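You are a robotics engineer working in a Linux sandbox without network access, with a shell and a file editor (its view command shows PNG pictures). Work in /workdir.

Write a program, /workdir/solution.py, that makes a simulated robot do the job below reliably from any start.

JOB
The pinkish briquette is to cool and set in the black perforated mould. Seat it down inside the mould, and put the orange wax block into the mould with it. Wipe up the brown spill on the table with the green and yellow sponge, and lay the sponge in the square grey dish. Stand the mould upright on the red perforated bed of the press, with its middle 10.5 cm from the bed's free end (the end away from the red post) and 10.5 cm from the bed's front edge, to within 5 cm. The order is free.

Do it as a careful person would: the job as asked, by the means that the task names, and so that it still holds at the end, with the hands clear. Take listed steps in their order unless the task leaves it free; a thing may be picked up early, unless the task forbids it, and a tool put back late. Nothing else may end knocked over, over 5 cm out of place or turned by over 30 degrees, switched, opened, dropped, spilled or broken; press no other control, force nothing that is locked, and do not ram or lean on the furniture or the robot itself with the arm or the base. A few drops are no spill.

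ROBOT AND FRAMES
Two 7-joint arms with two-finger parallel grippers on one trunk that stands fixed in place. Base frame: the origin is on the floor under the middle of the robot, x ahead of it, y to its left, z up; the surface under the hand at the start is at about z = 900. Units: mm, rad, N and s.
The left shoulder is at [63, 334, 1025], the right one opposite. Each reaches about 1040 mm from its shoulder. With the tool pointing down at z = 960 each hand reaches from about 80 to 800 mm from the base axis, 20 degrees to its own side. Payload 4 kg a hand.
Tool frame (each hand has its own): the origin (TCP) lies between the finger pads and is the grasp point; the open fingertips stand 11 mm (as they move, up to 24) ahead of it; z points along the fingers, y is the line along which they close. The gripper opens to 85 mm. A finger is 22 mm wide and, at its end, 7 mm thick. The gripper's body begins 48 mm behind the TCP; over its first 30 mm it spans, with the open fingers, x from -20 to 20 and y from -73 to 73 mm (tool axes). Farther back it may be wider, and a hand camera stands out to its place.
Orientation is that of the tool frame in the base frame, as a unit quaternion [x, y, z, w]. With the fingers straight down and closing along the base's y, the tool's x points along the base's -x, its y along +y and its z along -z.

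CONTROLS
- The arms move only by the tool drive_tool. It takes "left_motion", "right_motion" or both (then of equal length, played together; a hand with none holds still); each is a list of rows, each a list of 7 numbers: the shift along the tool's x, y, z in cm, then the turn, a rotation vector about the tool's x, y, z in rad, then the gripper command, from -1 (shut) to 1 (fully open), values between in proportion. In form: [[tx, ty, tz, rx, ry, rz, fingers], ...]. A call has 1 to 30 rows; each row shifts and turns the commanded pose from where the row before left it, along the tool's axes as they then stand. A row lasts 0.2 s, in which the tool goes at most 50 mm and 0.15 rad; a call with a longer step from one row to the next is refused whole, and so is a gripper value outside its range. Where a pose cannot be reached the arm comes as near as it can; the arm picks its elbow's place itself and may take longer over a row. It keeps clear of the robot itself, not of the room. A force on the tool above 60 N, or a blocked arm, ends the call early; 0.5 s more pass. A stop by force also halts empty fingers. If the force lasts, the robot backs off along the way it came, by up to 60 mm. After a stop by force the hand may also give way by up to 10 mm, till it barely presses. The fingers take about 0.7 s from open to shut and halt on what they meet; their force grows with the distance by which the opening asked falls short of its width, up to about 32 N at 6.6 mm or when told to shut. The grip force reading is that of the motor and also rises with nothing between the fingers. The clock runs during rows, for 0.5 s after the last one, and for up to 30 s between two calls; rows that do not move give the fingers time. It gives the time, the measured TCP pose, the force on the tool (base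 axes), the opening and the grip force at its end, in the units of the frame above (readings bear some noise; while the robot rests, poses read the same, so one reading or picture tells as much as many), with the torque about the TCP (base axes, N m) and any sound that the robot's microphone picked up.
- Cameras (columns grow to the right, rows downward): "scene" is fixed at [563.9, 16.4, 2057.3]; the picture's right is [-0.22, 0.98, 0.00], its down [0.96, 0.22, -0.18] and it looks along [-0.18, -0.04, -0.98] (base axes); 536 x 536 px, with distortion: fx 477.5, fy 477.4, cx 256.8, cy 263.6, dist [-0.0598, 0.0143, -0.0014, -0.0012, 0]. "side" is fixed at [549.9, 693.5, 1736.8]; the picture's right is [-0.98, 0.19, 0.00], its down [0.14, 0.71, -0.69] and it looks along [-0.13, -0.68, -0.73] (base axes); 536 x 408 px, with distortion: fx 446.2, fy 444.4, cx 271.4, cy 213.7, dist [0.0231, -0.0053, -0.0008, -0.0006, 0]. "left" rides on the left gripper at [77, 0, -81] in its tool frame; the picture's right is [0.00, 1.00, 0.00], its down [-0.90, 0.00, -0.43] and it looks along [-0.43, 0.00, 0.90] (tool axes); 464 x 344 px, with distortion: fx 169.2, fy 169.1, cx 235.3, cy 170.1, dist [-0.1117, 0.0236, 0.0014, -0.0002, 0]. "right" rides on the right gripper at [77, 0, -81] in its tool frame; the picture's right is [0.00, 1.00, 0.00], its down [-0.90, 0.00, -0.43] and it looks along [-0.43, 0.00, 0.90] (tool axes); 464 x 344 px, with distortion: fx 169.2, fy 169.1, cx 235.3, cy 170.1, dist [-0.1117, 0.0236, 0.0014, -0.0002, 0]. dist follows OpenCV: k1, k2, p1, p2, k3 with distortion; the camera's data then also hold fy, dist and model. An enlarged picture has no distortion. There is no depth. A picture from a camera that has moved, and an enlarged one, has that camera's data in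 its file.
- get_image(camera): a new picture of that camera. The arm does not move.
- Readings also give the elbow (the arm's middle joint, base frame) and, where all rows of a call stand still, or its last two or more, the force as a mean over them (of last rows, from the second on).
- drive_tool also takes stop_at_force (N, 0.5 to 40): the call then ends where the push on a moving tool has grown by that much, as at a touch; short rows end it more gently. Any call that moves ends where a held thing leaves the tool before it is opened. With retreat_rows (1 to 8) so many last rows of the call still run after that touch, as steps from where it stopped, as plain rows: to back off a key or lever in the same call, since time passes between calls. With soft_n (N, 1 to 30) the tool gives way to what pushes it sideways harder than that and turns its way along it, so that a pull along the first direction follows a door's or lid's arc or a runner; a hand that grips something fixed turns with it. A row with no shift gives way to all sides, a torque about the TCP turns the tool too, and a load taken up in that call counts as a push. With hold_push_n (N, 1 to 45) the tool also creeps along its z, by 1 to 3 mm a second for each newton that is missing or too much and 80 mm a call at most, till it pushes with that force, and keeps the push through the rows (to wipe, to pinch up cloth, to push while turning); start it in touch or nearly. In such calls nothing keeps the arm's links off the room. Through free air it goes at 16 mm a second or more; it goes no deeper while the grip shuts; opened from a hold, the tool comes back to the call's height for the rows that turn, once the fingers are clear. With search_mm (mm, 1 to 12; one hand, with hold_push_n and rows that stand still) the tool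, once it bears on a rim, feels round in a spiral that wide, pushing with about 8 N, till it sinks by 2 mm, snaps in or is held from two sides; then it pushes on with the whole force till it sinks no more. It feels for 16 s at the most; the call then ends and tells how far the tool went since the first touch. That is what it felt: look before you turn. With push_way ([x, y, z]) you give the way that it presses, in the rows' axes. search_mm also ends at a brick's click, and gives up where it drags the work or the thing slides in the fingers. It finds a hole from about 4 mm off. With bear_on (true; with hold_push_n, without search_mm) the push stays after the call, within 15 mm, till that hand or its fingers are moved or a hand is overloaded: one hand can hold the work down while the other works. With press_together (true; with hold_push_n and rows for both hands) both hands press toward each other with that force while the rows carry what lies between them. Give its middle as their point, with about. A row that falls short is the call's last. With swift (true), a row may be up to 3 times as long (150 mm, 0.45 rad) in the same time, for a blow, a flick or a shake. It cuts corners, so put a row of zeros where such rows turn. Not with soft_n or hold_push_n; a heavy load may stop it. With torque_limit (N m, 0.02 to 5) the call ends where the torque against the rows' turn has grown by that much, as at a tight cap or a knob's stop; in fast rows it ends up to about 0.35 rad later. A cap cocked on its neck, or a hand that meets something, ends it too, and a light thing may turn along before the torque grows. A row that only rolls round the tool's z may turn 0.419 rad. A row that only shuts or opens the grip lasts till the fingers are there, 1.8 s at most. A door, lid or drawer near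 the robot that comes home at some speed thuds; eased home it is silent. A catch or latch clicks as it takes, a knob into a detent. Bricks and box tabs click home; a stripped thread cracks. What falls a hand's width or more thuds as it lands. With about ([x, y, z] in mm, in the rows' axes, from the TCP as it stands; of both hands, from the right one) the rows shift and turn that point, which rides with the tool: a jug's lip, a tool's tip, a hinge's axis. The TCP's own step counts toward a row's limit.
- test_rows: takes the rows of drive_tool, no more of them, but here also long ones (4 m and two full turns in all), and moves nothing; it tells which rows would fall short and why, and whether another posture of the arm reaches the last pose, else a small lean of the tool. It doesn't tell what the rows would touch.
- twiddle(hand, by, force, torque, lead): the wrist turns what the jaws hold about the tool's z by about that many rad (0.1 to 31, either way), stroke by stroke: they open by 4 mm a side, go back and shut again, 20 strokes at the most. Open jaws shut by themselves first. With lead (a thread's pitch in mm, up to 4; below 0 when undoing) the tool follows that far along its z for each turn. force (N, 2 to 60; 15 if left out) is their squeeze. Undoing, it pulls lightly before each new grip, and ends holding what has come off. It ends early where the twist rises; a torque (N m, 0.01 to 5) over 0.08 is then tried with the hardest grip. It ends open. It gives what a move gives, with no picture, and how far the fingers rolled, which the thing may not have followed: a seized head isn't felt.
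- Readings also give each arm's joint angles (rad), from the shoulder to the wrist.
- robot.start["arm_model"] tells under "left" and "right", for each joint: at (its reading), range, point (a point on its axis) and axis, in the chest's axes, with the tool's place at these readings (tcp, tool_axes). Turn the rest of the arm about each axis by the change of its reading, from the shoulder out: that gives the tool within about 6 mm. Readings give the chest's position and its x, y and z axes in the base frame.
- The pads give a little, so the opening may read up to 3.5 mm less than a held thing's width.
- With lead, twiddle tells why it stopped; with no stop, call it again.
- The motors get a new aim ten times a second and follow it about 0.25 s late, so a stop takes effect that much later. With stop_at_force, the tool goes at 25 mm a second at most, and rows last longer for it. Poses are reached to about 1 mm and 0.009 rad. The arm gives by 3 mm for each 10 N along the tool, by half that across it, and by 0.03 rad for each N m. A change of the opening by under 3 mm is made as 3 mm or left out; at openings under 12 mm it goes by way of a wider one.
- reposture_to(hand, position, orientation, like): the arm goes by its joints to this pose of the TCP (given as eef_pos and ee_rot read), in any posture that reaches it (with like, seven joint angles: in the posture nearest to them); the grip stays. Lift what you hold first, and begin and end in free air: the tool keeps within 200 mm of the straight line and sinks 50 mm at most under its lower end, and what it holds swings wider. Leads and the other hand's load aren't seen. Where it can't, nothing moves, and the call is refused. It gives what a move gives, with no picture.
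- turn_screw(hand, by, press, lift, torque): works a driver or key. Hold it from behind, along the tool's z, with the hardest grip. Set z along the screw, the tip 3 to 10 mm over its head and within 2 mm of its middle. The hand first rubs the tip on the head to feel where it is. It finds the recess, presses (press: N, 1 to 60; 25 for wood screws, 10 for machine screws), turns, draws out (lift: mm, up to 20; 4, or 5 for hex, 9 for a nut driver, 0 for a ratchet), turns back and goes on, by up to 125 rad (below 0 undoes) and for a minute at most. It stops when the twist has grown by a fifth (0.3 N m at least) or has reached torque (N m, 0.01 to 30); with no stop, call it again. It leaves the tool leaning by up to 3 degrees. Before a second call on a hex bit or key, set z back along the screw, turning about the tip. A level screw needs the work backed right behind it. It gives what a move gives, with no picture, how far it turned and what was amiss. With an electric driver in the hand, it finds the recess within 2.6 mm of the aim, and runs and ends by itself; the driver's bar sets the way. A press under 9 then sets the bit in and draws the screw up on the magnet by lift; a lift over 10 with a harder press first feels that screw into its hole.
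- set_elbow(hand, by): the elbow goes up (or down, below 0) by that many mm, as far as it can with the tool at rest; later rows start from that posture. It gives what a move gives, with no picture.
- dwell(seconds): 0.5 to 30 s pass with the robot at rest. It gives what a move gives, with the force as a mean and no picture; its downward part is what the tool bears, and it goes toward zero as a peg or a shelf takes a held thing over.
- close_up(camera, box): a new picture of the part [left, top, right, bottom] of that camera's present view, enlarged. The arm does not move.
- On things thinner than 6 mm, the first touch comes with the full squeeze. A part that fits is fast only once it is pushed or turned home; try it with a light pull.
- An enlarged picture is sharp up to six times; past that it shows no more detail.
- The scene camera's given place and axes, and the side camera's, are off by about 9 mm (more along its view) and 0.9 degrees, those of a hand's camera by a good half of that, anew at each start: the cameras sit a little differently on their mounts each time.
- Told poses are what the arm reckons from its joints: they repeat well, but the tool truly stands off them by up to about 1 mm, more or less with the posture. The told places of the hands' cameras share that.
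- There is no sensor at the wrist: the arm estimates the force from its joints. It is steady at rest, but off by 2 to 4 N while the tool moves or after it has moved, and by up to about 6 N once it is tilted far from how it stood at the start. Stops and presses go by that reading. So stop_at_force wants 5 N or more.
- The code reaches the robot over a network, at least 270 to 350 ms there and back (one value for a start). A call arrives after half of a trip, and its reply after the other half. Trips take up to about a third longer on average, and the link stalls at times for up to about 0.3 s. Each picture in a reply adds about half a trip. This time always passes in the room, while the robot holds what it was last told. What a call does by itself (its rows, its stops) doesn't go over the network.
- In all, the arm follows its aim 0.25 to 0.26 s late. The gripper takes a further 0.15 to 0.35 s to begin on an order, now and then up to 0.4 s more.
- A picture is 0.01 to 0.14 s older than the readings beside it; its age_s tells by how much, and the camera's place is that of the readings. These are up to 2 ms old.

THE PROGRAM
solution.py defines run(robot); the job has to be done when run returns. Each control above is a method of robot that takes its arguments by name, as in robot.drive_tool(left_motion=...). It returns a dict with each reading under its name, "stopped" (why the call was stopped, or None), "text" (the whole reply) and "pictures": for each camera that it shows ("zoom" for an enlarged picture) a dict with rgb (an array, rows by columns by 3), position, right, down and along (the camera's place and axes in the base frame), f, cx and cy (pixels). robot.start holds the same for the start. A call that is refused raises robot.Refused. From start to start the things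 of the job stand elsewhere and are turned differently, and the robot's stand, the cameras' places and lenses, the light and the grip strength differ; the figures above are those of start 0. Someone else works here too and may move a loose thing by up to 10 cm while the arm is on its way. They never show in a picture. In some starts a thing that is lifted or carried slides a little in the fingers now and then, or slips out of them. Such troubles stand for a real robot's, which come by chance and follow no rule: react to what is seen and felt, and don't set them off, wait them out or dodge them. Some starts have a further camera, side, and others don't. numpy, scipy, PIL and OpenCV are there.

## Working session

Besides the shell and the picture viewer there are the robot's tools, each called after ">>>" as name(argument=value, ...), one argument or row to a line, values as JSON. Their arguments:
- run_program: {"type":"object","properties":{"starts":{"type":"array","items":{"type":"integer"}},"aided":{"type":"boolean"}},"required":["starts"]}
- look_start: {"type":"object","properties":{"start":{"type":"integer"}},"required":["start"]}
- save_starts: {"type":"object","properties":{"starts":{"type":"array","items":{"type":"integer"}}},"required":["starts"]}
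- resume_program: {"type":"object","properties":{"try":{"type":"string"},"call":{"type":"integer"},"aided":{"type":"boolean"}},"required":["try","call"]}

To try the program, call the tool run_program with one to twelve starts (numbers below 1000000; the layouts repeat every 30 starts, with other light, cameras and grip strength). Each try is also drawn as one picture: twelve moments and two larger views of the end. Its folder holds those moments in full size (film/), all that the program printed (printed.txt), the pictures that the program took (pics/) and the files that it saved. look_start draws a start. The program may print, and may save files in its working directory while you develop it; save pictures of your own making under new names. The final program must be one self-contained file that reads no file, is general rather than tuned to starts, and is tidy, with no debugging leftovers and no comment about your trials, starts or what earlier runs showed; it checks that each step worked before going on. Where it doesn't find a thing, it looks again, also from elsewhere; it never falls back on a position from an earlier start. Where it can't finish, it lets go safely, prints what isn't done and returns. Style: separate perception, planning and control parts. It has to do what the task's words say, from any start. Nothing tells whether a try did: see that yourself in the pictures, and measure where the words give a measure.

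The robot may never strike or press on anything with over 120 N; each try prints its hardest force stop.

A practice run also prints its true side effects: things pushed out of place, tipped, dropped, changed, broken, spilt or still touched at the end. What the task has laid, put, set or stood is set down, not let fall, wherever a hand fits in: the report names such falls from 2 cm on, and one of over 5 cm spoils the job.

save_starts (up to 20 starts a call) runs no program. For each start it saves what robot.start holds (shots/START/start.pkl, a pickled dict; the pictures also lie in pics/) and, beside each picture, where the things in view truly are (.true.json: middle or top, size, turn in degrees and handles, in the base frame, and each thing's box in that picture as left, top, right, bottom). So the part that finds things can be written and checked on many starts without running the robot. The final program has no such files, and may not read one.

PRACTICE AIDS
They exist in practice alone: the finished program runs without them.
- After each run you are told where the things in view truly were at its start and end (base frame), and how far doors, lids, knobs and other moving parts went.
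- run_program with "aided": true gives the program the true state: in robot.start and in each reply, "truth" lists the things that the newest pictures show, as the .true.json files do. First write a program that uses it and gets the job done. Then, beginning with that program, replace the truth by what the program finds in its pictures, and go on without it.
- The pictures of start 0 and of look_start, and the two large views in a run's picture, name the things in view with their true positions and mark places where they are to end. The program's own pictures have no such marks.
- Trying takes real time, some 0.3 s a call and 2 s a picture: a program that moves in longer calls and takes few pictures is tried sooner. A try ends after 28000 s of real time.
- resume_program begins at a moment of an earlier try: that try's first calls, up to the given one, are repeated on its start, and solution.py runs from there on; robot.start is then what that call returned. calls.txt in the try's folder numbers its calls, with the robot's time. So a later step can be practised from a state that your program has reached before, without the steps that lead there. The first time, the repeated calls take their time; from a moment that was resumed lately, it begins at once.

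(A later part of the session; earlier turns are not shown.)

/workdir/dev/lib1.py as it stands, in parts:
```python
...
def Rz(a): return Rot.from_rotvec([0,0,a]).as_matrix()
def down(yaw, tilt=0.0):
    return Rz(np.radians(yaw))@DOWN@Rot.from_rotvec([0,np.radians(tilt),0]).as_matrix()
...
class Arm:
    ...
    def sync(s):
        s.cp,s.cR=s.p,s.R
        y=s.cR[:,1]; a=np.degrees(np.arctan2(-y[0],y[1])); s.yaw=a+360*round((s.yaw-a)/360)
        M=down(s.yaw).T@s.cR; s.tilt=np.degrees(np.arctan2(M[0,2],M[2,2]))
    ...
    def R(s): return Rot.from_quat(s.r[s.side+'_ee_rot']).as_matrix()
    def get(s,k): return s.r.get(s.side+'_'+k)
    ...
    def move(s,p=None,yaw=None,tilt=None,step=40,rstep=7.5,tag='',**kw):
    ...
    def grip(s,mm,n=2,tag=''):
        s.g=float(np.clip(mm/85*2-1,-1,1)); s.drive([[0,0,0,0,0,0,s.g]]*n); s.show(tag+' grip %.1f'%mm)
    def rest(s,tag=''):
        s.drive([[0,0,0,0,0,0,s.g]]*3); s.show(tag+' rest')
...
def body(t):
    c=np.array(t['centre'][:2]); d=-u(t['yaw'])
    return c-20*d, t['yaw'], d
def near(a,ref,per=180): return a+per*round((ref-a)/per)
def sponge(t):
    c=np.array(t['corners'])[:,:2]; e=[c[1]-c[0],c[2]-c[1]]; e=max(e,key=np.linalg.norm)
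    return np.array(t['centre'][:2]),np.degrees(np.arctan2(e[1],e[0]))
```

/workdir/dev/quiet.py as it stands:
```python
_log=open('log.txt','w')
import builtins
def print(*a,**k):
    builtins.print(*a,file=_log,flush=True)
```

View /workdir/dev/m.png

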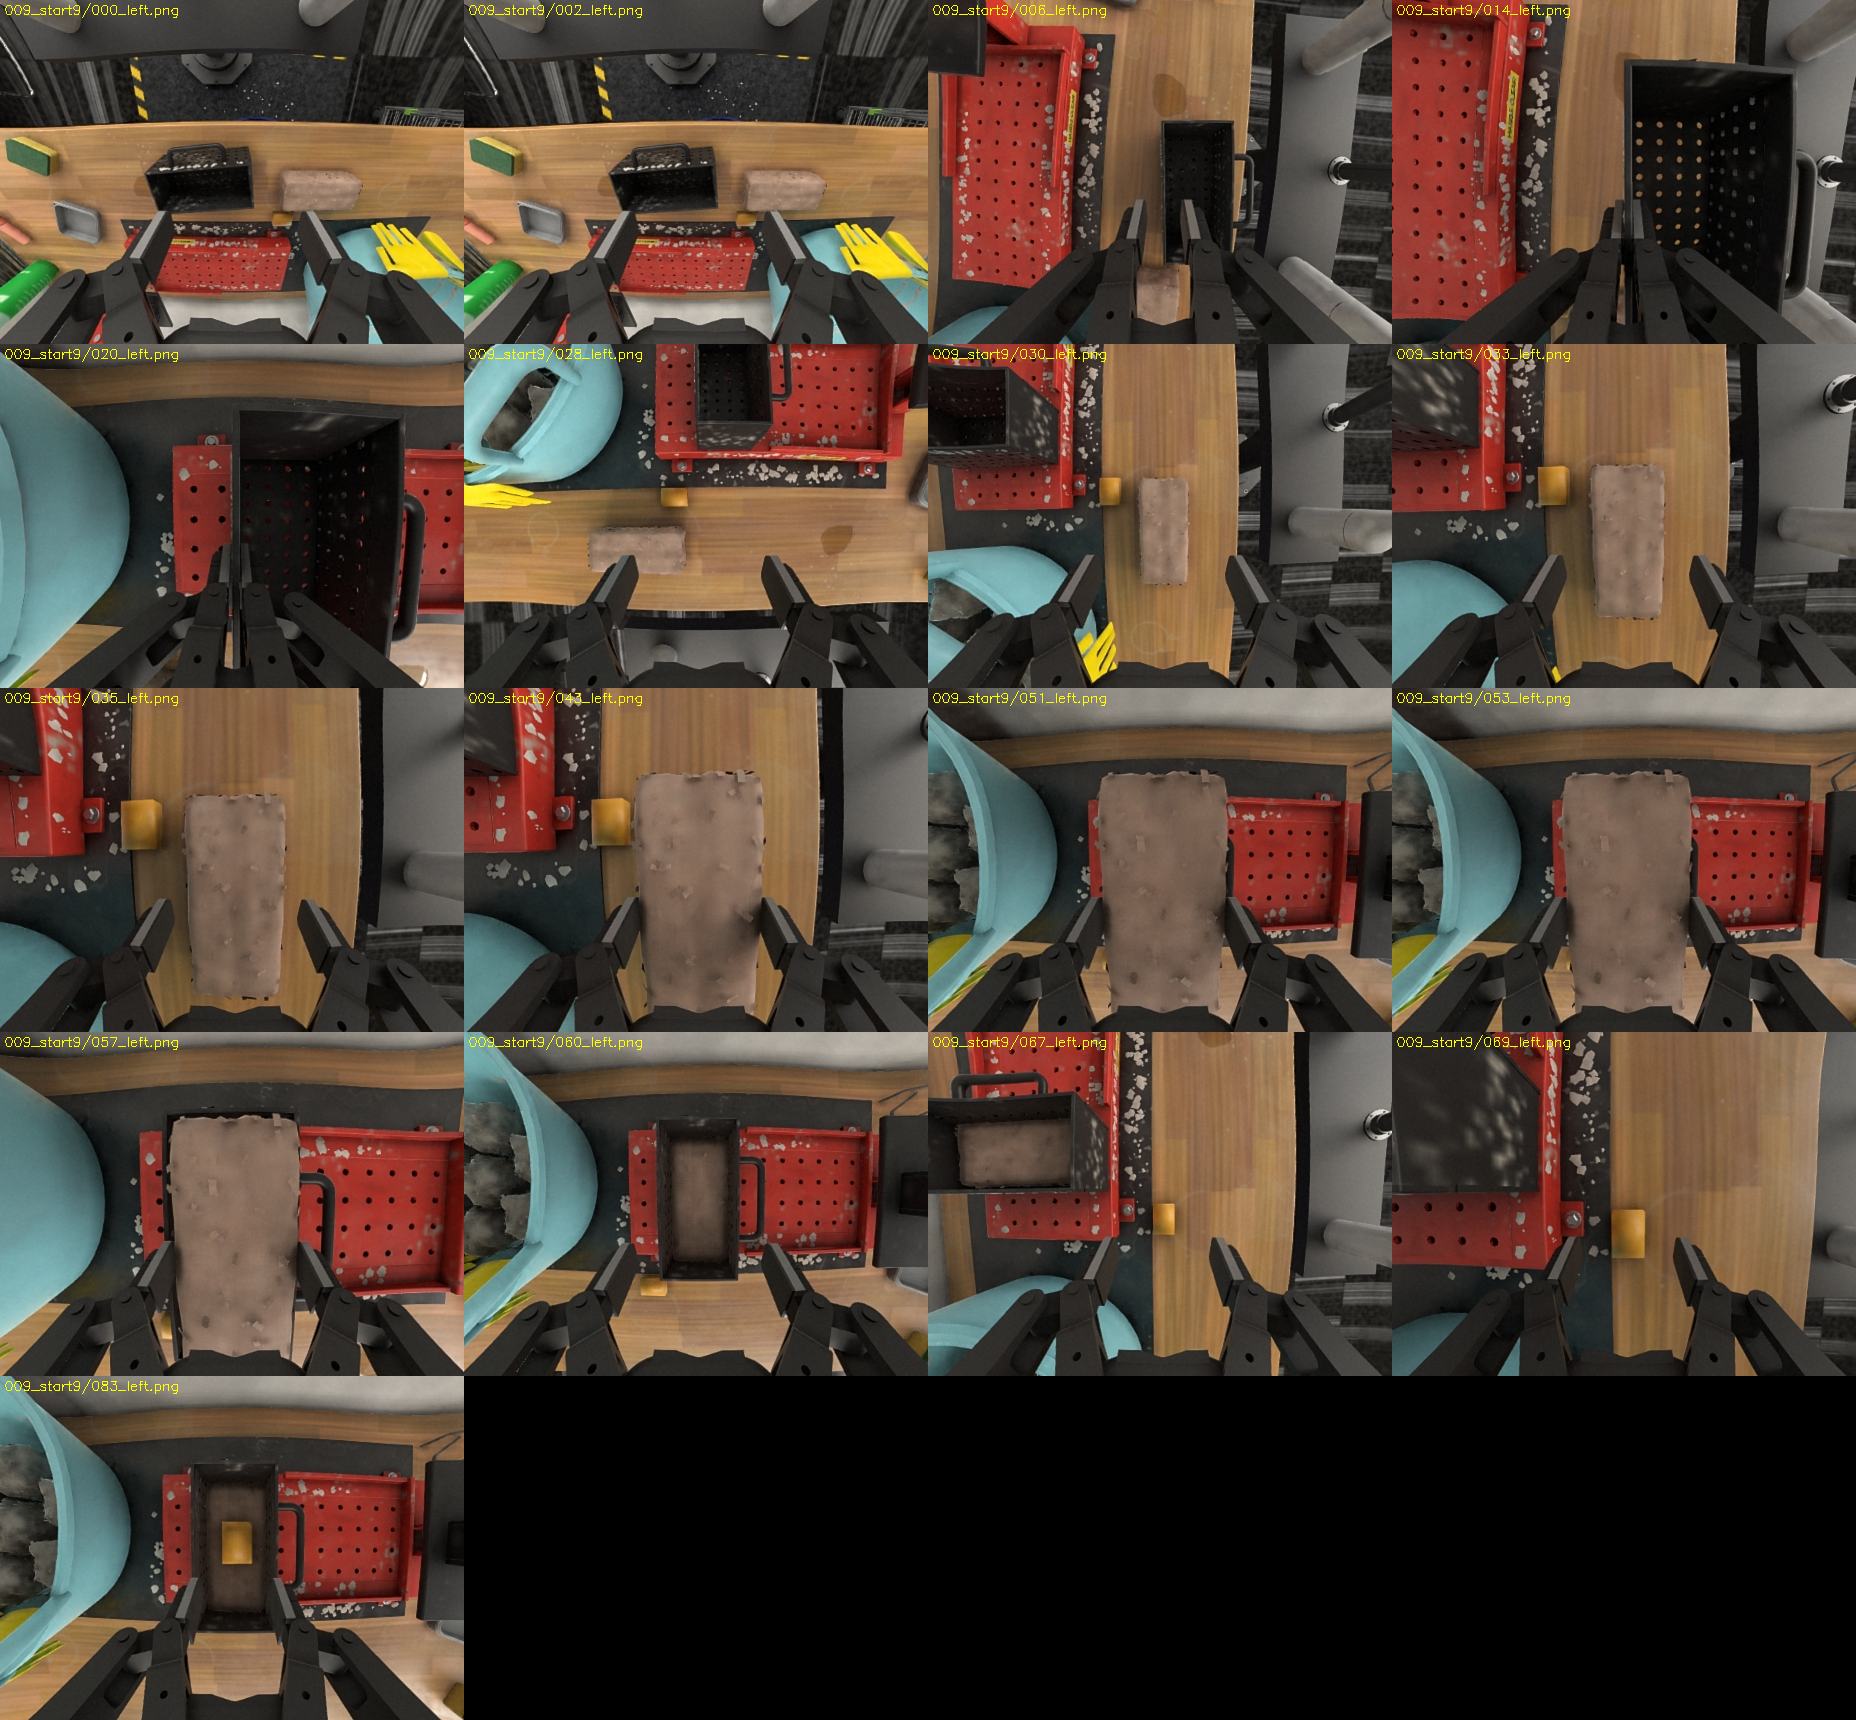

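```bash
cd /workdir; cat > dev/e6.py <<'EOF'
import json
REC=[]
def snap(robot,cam,tag,A=None):
    r=robot.get_image(camera=cam)
    REC.append(dict(tag=tag,cam=cam,pic=r['pictures'][cam],truth=r['truth'],p=None if A is None else A.p,R=None if A is None else A.R,open=None if A is None else A.get('opening')))
    pickle.dump(REC,open('rec.pkl','wb'))
    return r['truth']
def see(robot,A,name,tag):
    for cam in (A.side,'scene','side'):
        if cam not in robot.start['pictures']: continue
        for t in snap(robot,cam,tag,A):
            if name in t['name']:
                print('     truth',tag,{k:v for k,v in t.items() if k in('name','centre','yaw','tilt','corners','top_z')}); return t
def go(A,*a,**k):
    A.sync(); return A.move(*a,**k)
def run(robot):
    L=Arm(robot,'left'); R=Arm(robot,'right')
    T={t['name']:t for t in robot.start['truth']}
    bed=np.array(T['press loading bed']['top'])
    for A,s,y in((R,-1,-250),(L,1,200)):
        REC.append(dict(tag='cal',cam=A.side,pic=robot.start['pictures'][A.side],truth=robot.start['truth'],p=A.p,R=A.R,open=85))
        for p,yaw,tilt in (((350,y,1180),90,25),((420,y,1180),180,25),((350,y+s*60,1170),260,15),((380,y,1150),150,-5)):
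            go(A,p,s*yaw,tilt); A.rest(); snap(robot,A.side,'cal',A)
        go(A,[280,s*450,1200],s*90,0)
    snap(robot,'scene','scene0')
    TM,TB,TW=30,35,25
    for attempt in range(3):
        c,yaw,d=body(see(robot,L,'mould','mould0'))
        L.grip(85)
        gy=near(90+yaw,180)
        go(L,[*c,1130],gy,TM)
        c,yaw,d=body(see(robot,L,'mould','mould1'))
        L.grip(25)
        gy=near(90+yaw,gy)
        go(L,[*(c-46*d),1045],gy,TM)
        c,yaw,d=body(see(robot,L,'mould','mould2'))
        gy=near(90+yaw,gy)
        back=-(down(gy,TM)@[0,0,6])[:2]
        go(L,[*(c-46*d+back),1045],gy,TM)
        if go(L,[*(c-46*d+back),983],step=5,stop_at_force=8): go(L,[*L.p[:2],1100]); continue
        L.grip(0)
        see(robot,L,'mould','mould_gripped')
        if go(L,[*(c-46*d+back),1063],step=10) or L.get('opening')<2: continue
        L.rest()
        see(robot,L,'mould','mould_lifted')
        off=(Rz(np.radians(180-gy))[:2,:2]@(-46*d+back))
        mid=np.array([bed[0]-270,bed[1]-30])
        if go(L,[*(mid+off),1063],180,TM,step=20,rstep=4): continue
        see(robot,L,'mould','mould_mid')
        if go(L,[*(bed[:2]+off-[3,0]),1063],180,TM,step=20):
            see(robot,L,'mould','mould_lost')
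            go(L,[bed[0]-250,150,1150]); continue
        L.rest()
        see(robot,L,'mould','mould_over')
        go(L,[*(bed[:2]+off-[3,0]),1018],step=4,stop_at_force=12)
        L.grip(25)
        go(L,[*(bed[:2]+off-[30,0]),1090])
        L.grip(85)
        go(L,[*(bed[:2]-[20,0]),1125],180,TB)
        see(robot,L,'mould','mould_bed')
        break
    go(L,[bed[0]-280,200,1130])
    see(robot,L,'mould','mould_bed_far')
    L.grip(85)
    for attempt in range(3):
        b=see(robot,L,'wet','briq0')
        gy=near(90+b['yaw'],180)
        go(L,[*b['centre'][:2],1080],gy,TB)
        b=see(robot,L,'wet','briq1')
        gy=near(90+b['yaw'],gy)
        go(L,[*b['centre'][:2],1000],gy,TB)
        b=see(robot,L,'wet','briq2')
        gy=near(90+b['yaw'],gy)
        back=-(down(gy,TB)@[-3,0,9])[:2]
        go(L,[*(b['centre'][:2]+back),990],gy,TB)
        if go(L,[*(b['centre'][:2]+back),957+17-14],step=5,stop_at_force=8): go(L,[*L.p[:2],1050]); continue
        L.grip(0)
        see(robot,L,'wet','briq_gripped')
        if go(L,[*(b['centre'][:2]+back),1000],step=10) or L.get('opening')<70: L.grip(85); go(L,[*L.cp[:2],1130]); continue
        L.rest()
        see(robot,L,'wet','briq_lifted')
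        c,yaw,d=body(see(robot,L,'mould','mould_with_briq0'))
        gy=near(90+yaw,180)
        back=-(down(gy,TB)@[-3,0,9])[:2]
        bad=go(L,[bed[0]-290,c[1]-100,1020],gy,TB,step=25) or go(L,[bed[0]-260,c[1]-100,1125],gy,TB,step=25)
        if not bad:
            see(robot,L,'wet','briq_side')
            bad=go(L,[bed[0]-260,c[1],1122],gy,TB,step=25) or go(L,[*(c+back),1122],gy,TB,step=25)
        if bad:
            see(robot,L,'wet','briq_lost')
            L.grip(85); go(L,[bed[0]-250,200,1130]); continue
        L.rest()
        see(robot,L,'wet','briq_over')
        go(L,[*(c+back),1118],gy,TB)
        go(L,[*(c+back),1055],step=5,stop_at_force=6)
        see(robot,L,'wet','briq_down')
        L.grip(85)
        go(L,[*(c+back-[20,0]),1125])
        see(robot,L,'wet','briq_in')
        break
    go(L,[bed[0]-280,200,1130])
    for attempt in range(3):
        w=see(robot,L,'wax b','wax0')
        gy=near(w['yaw'],200)
        go(L,[*(w['centre'][:2]-np.array([30,0])),1100],gy,TW)
        w=see(robot,L,'wax b','wax1')
        L.grip(60)
        go(L,[*w['centre'][:2],990],near(w['yaw'],gy),TW)
        w=see(robot,L,'wax b','wax2')
        gy=near(w['yaw'],gy)
        back=-(down(gy,TW)@[0,0,14])[:2]
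        go(L,[*(w['centre'][:2]+back),960],gy,TW)
        if go(L,[*(w['centre'][:2]+back),929],step=5,stop_at_force=8): go(L,[*L.p[:2],1050]); continue
        L.grip(0)
        see(robot,L,'wax b','wax_gripped')
        if go(L,[*(w['centre'][:2]-np.array([30,0])),1100],step=25) or L.get('opening')<20: continue
        c,yaw,d=body(see(robot,L,'mould','wax_lifted'))
        if go(L,[bed[0]-200,c[1],1100],near(90+yaw,180),step=25) or go(L,[*c,1100],step=25): see(robot,L,'wax b','wax_lost'); go(L,[bed[0]-250,200,1130]); continue
        see(robot,L,'wax b','wax_over')
        go(L,[*c,1025],step=5,stop_at_force=6)
        L.grip(48)
        go(L,[*(c-[20,0]),1120])
        L.grip(85)
        see(robot,L,'wax b','wax_in')
        break
    go(L,[bed[0]-280,200,1130])
    go(L,[280,450,1200],90,0)
    snap(robot,'scene','scene1')
    sp=bed[:2]+[-285,-270]
    go(R,[sp[0],sp[1],1080],-180,20); snap(robot,'right','spill0',R)
    TS=12
    for attempt in range(3):
        c,a=sponge(see(robot,R,'sponge','sponge0'))
        R.grip(85)
        go(R,[*c,1080],near(a,-180),TS)
        c,a=sponge(see(robot,R,'sponge','sponge1'))
        go(R,[*c,990],near(a,R.yaw),TS)
        c,a=sponge(see(robot,R,'sponge','sponge2'))
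        go(R,[*c,965],near(a,R.yaw),TS)
        if go(R,[*c,930],step=5,stop_at_force=8): go(R,[*R.p[:2],1050]); continue
        R.grip(54); R.grip(48)
        see(robot,R,'sponge','sponge_gripped')
        if go(R,[*c,980],step=25): continue
        R.rest()
        see(robot,R,'sponge','sponge_lifted')
        if go(R,[*(sp+[-45,-35]),980],-180,TS,step=25): continue
        go(R,[*(sp+[-45,-35]),945],-180,TS,step=25)
        go(R,[*(sp+[-45,-35]),915],step=3,stop_at_force=5)
        bad=False
        for dx,dy in((45,-35),(45,0),(-45,0),(-45,35),(45,35)):
            bad=bad or go(R,[*(sp+[dx,dy]),R.p[2]],-180,TS,step=10,hold_push_n=6)
        see(robot,R,'sponge','sponge_wiped')
        go(R,[*R.p[:2],980])
        if bad: continue
        if go(R,[*(sp+[0,-130]),1040],step=25): continue
        snap(robot,'right','spill1',R)
        t=see(robot,R,'dish','dish0')
        dy=near(t["yaw"],-180,90)
        if go(R,[*(t['centre'][:2]+np.array([-40,110])),1020],dy,TS,step=25): continue
        t=see(robot,R,'dish','dish1')
        if go(R,[*t['centre'][:2],970],dy,TS,step=25): continue
        see(robot,R,'sponge','sponge_over')
        go(R,[*t['centre'][:2],925],step=4,stop_at_force=5)
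        R.grip(72)
        go(R,[*(t['centre'][:2]-np.array([20,0])),1040])
        R.grip(85)
        see(robot,R,'sponge','sponge_in')
        break
    go(R,[280,-450,1200],-90,0)
    snap(robot,'scene','scene2')
EOF
cat dev/quiet.py dev/lib1.py dev/e6.py > solution.py
```

```text
(no output)
```

>>> run_program(
  starts=[2,3],
  aided=true,
)

```text
start 2: the program ran to its end; ended at 259 s after 145 calls; force stops 0; side effects: none; picture: runs/010_start2/film.png
truly, at the start (base frame, mm): wet paper briquette middle [399.0, 298.0, 928.0], turned -34.0 degrees; briquette mould middle [392.0, 73.0, 950.0], turned -1.0 degrees; wax block middle [590.0, 250.0, 911.0], turned -90.0 degrees; sponge middle [565.0, -248.0, 916.0]; clip dish middle [489.0, -498.0, 912.0], turned -120.0 degrees; press loading bed top [780.0, 155.0, 945.0], turned -90.0 degrees
truly, at the end (base frame, mm): wet paper briquette middle [774.0, 158.0, 977.0], turned -90.0 degrees; briquette mould middle [776.0, 175.0, 995.0], turned -90.0 degrees; wax block middle [780.0, 156.0, 1017.0], turned -180.0 degrees; sponge middle [489.0, -497.0, 920.0]; clip dish middle [489.0, -498.0, 912.0], turned -120.0 degrees; press loading bed top [780.0, 155.0, 945.0], turned -90.0 degrees; rubber glove middle [610.0, 513.0, 1028.0], its own corners [[647.0, 567.0, 973.0], [655.0, 469.0, 973.0], [585.0, 480.0, 952.0], [574.0, 558.0, 975.0]], 35% lying open; rubber glove middle [645.0, 642.0, 1026.0], its own corners [[646.0, 695.0, 979.0], [590.0, 617.0, 981.0], [645.0, 589.0, 959.0], [692.0, 654.0, 942.0]], 32% lying open
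truly, parts that move: briquette press ram slides from -2 (shut) to 50 (open) mm: 0 at the start, 0 to 0 on the way, 0 at the end; briquette press lever turns from 0 (shut) to 38 (open) degrees: -0 at the start, -0 to -0 on the way, -0 at the end; wipes tub lid turns from 0 (shut) to 120 (open) degrees: -0 at the start, -0 to -0 on the way, -0 at the end

start 3: the program ran to its end; ended at 237 s after 145 calls; force stops 0; side effects: none; picture: runs/010_start3/film.png
truly, at the start (base frame, mm): wet paper briquette middle [328.0, 379.0, 928.0], turned 5.0 degrees; briquette mould middle [428.0, 127.0, 950.0], turned -89.0 degrees; wax block middle [540.0, 250.0, 911.0], turned -90.0 degrees; sponge middle [512.0, -272.0, 916.0]; clip dish middle [519.0, -458.0, 912.0], turned 69.0 degrees; press loading bed top [730.0, 155.0, 945.0], turned -90.0 degrees; briquette press ram middle [730.0, -95.0, 1092.0], slid to 0.0 (shut -2.0, open 50.0); briquette press lever middle [730.0, 90.0, 1324.0], turned to -0.0 degrees (shut 0.0, open 38.0)
truly, at the end (base frame, mm): wet paper briquette middle [726.0, 156.0, 977.0], turned 90.0 degrees; briquette mould middle [726.0, 175.0, 995.0], turned -90.0 degrees; wax block middle [732.0, 154.0, 1017.0], turned -180.0 degrees; sponge middle [519.0, -458.0, 920.0]; clip dish middle [519.0, -458.0, 912.0], turned 69.0 degrees; press loading bed top [730.0, 155.0, 945.0], turned -90.0 degrees; rubber glove middle [560.0, 513.0, 1028.0], its own corners [[597.0, 567.0, 973.0], [605.0, 469.0, 973.0], [535.0, 480.0, 952.0], [524.0, 558.0, 975.0]], 35% lying open; rubber glove middle [595.0, 642.0, 1026.0], its own corners [[596.0, 695.0, 979.0], [540.0, 617.0, 981.0], [595.0, 589.0, 959.0], [642.0, 654.0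, 942.0]], 32% lying open
truly, parts that move: briquette press ram slides from -2 (shut) to 50 (open) mm: 0 at the start, 0 to 0 on the way, 0 at the end; briquette press lever turns from 0 (shut) to 38 (open) degrees: -0 at the start, -0 to -0 on the way, -0 at the end; wipes tub lid turns from 0 (shut) to 120 (open) degrees: -0 at the start, -0 to -0 on the way, -0 at the end
```

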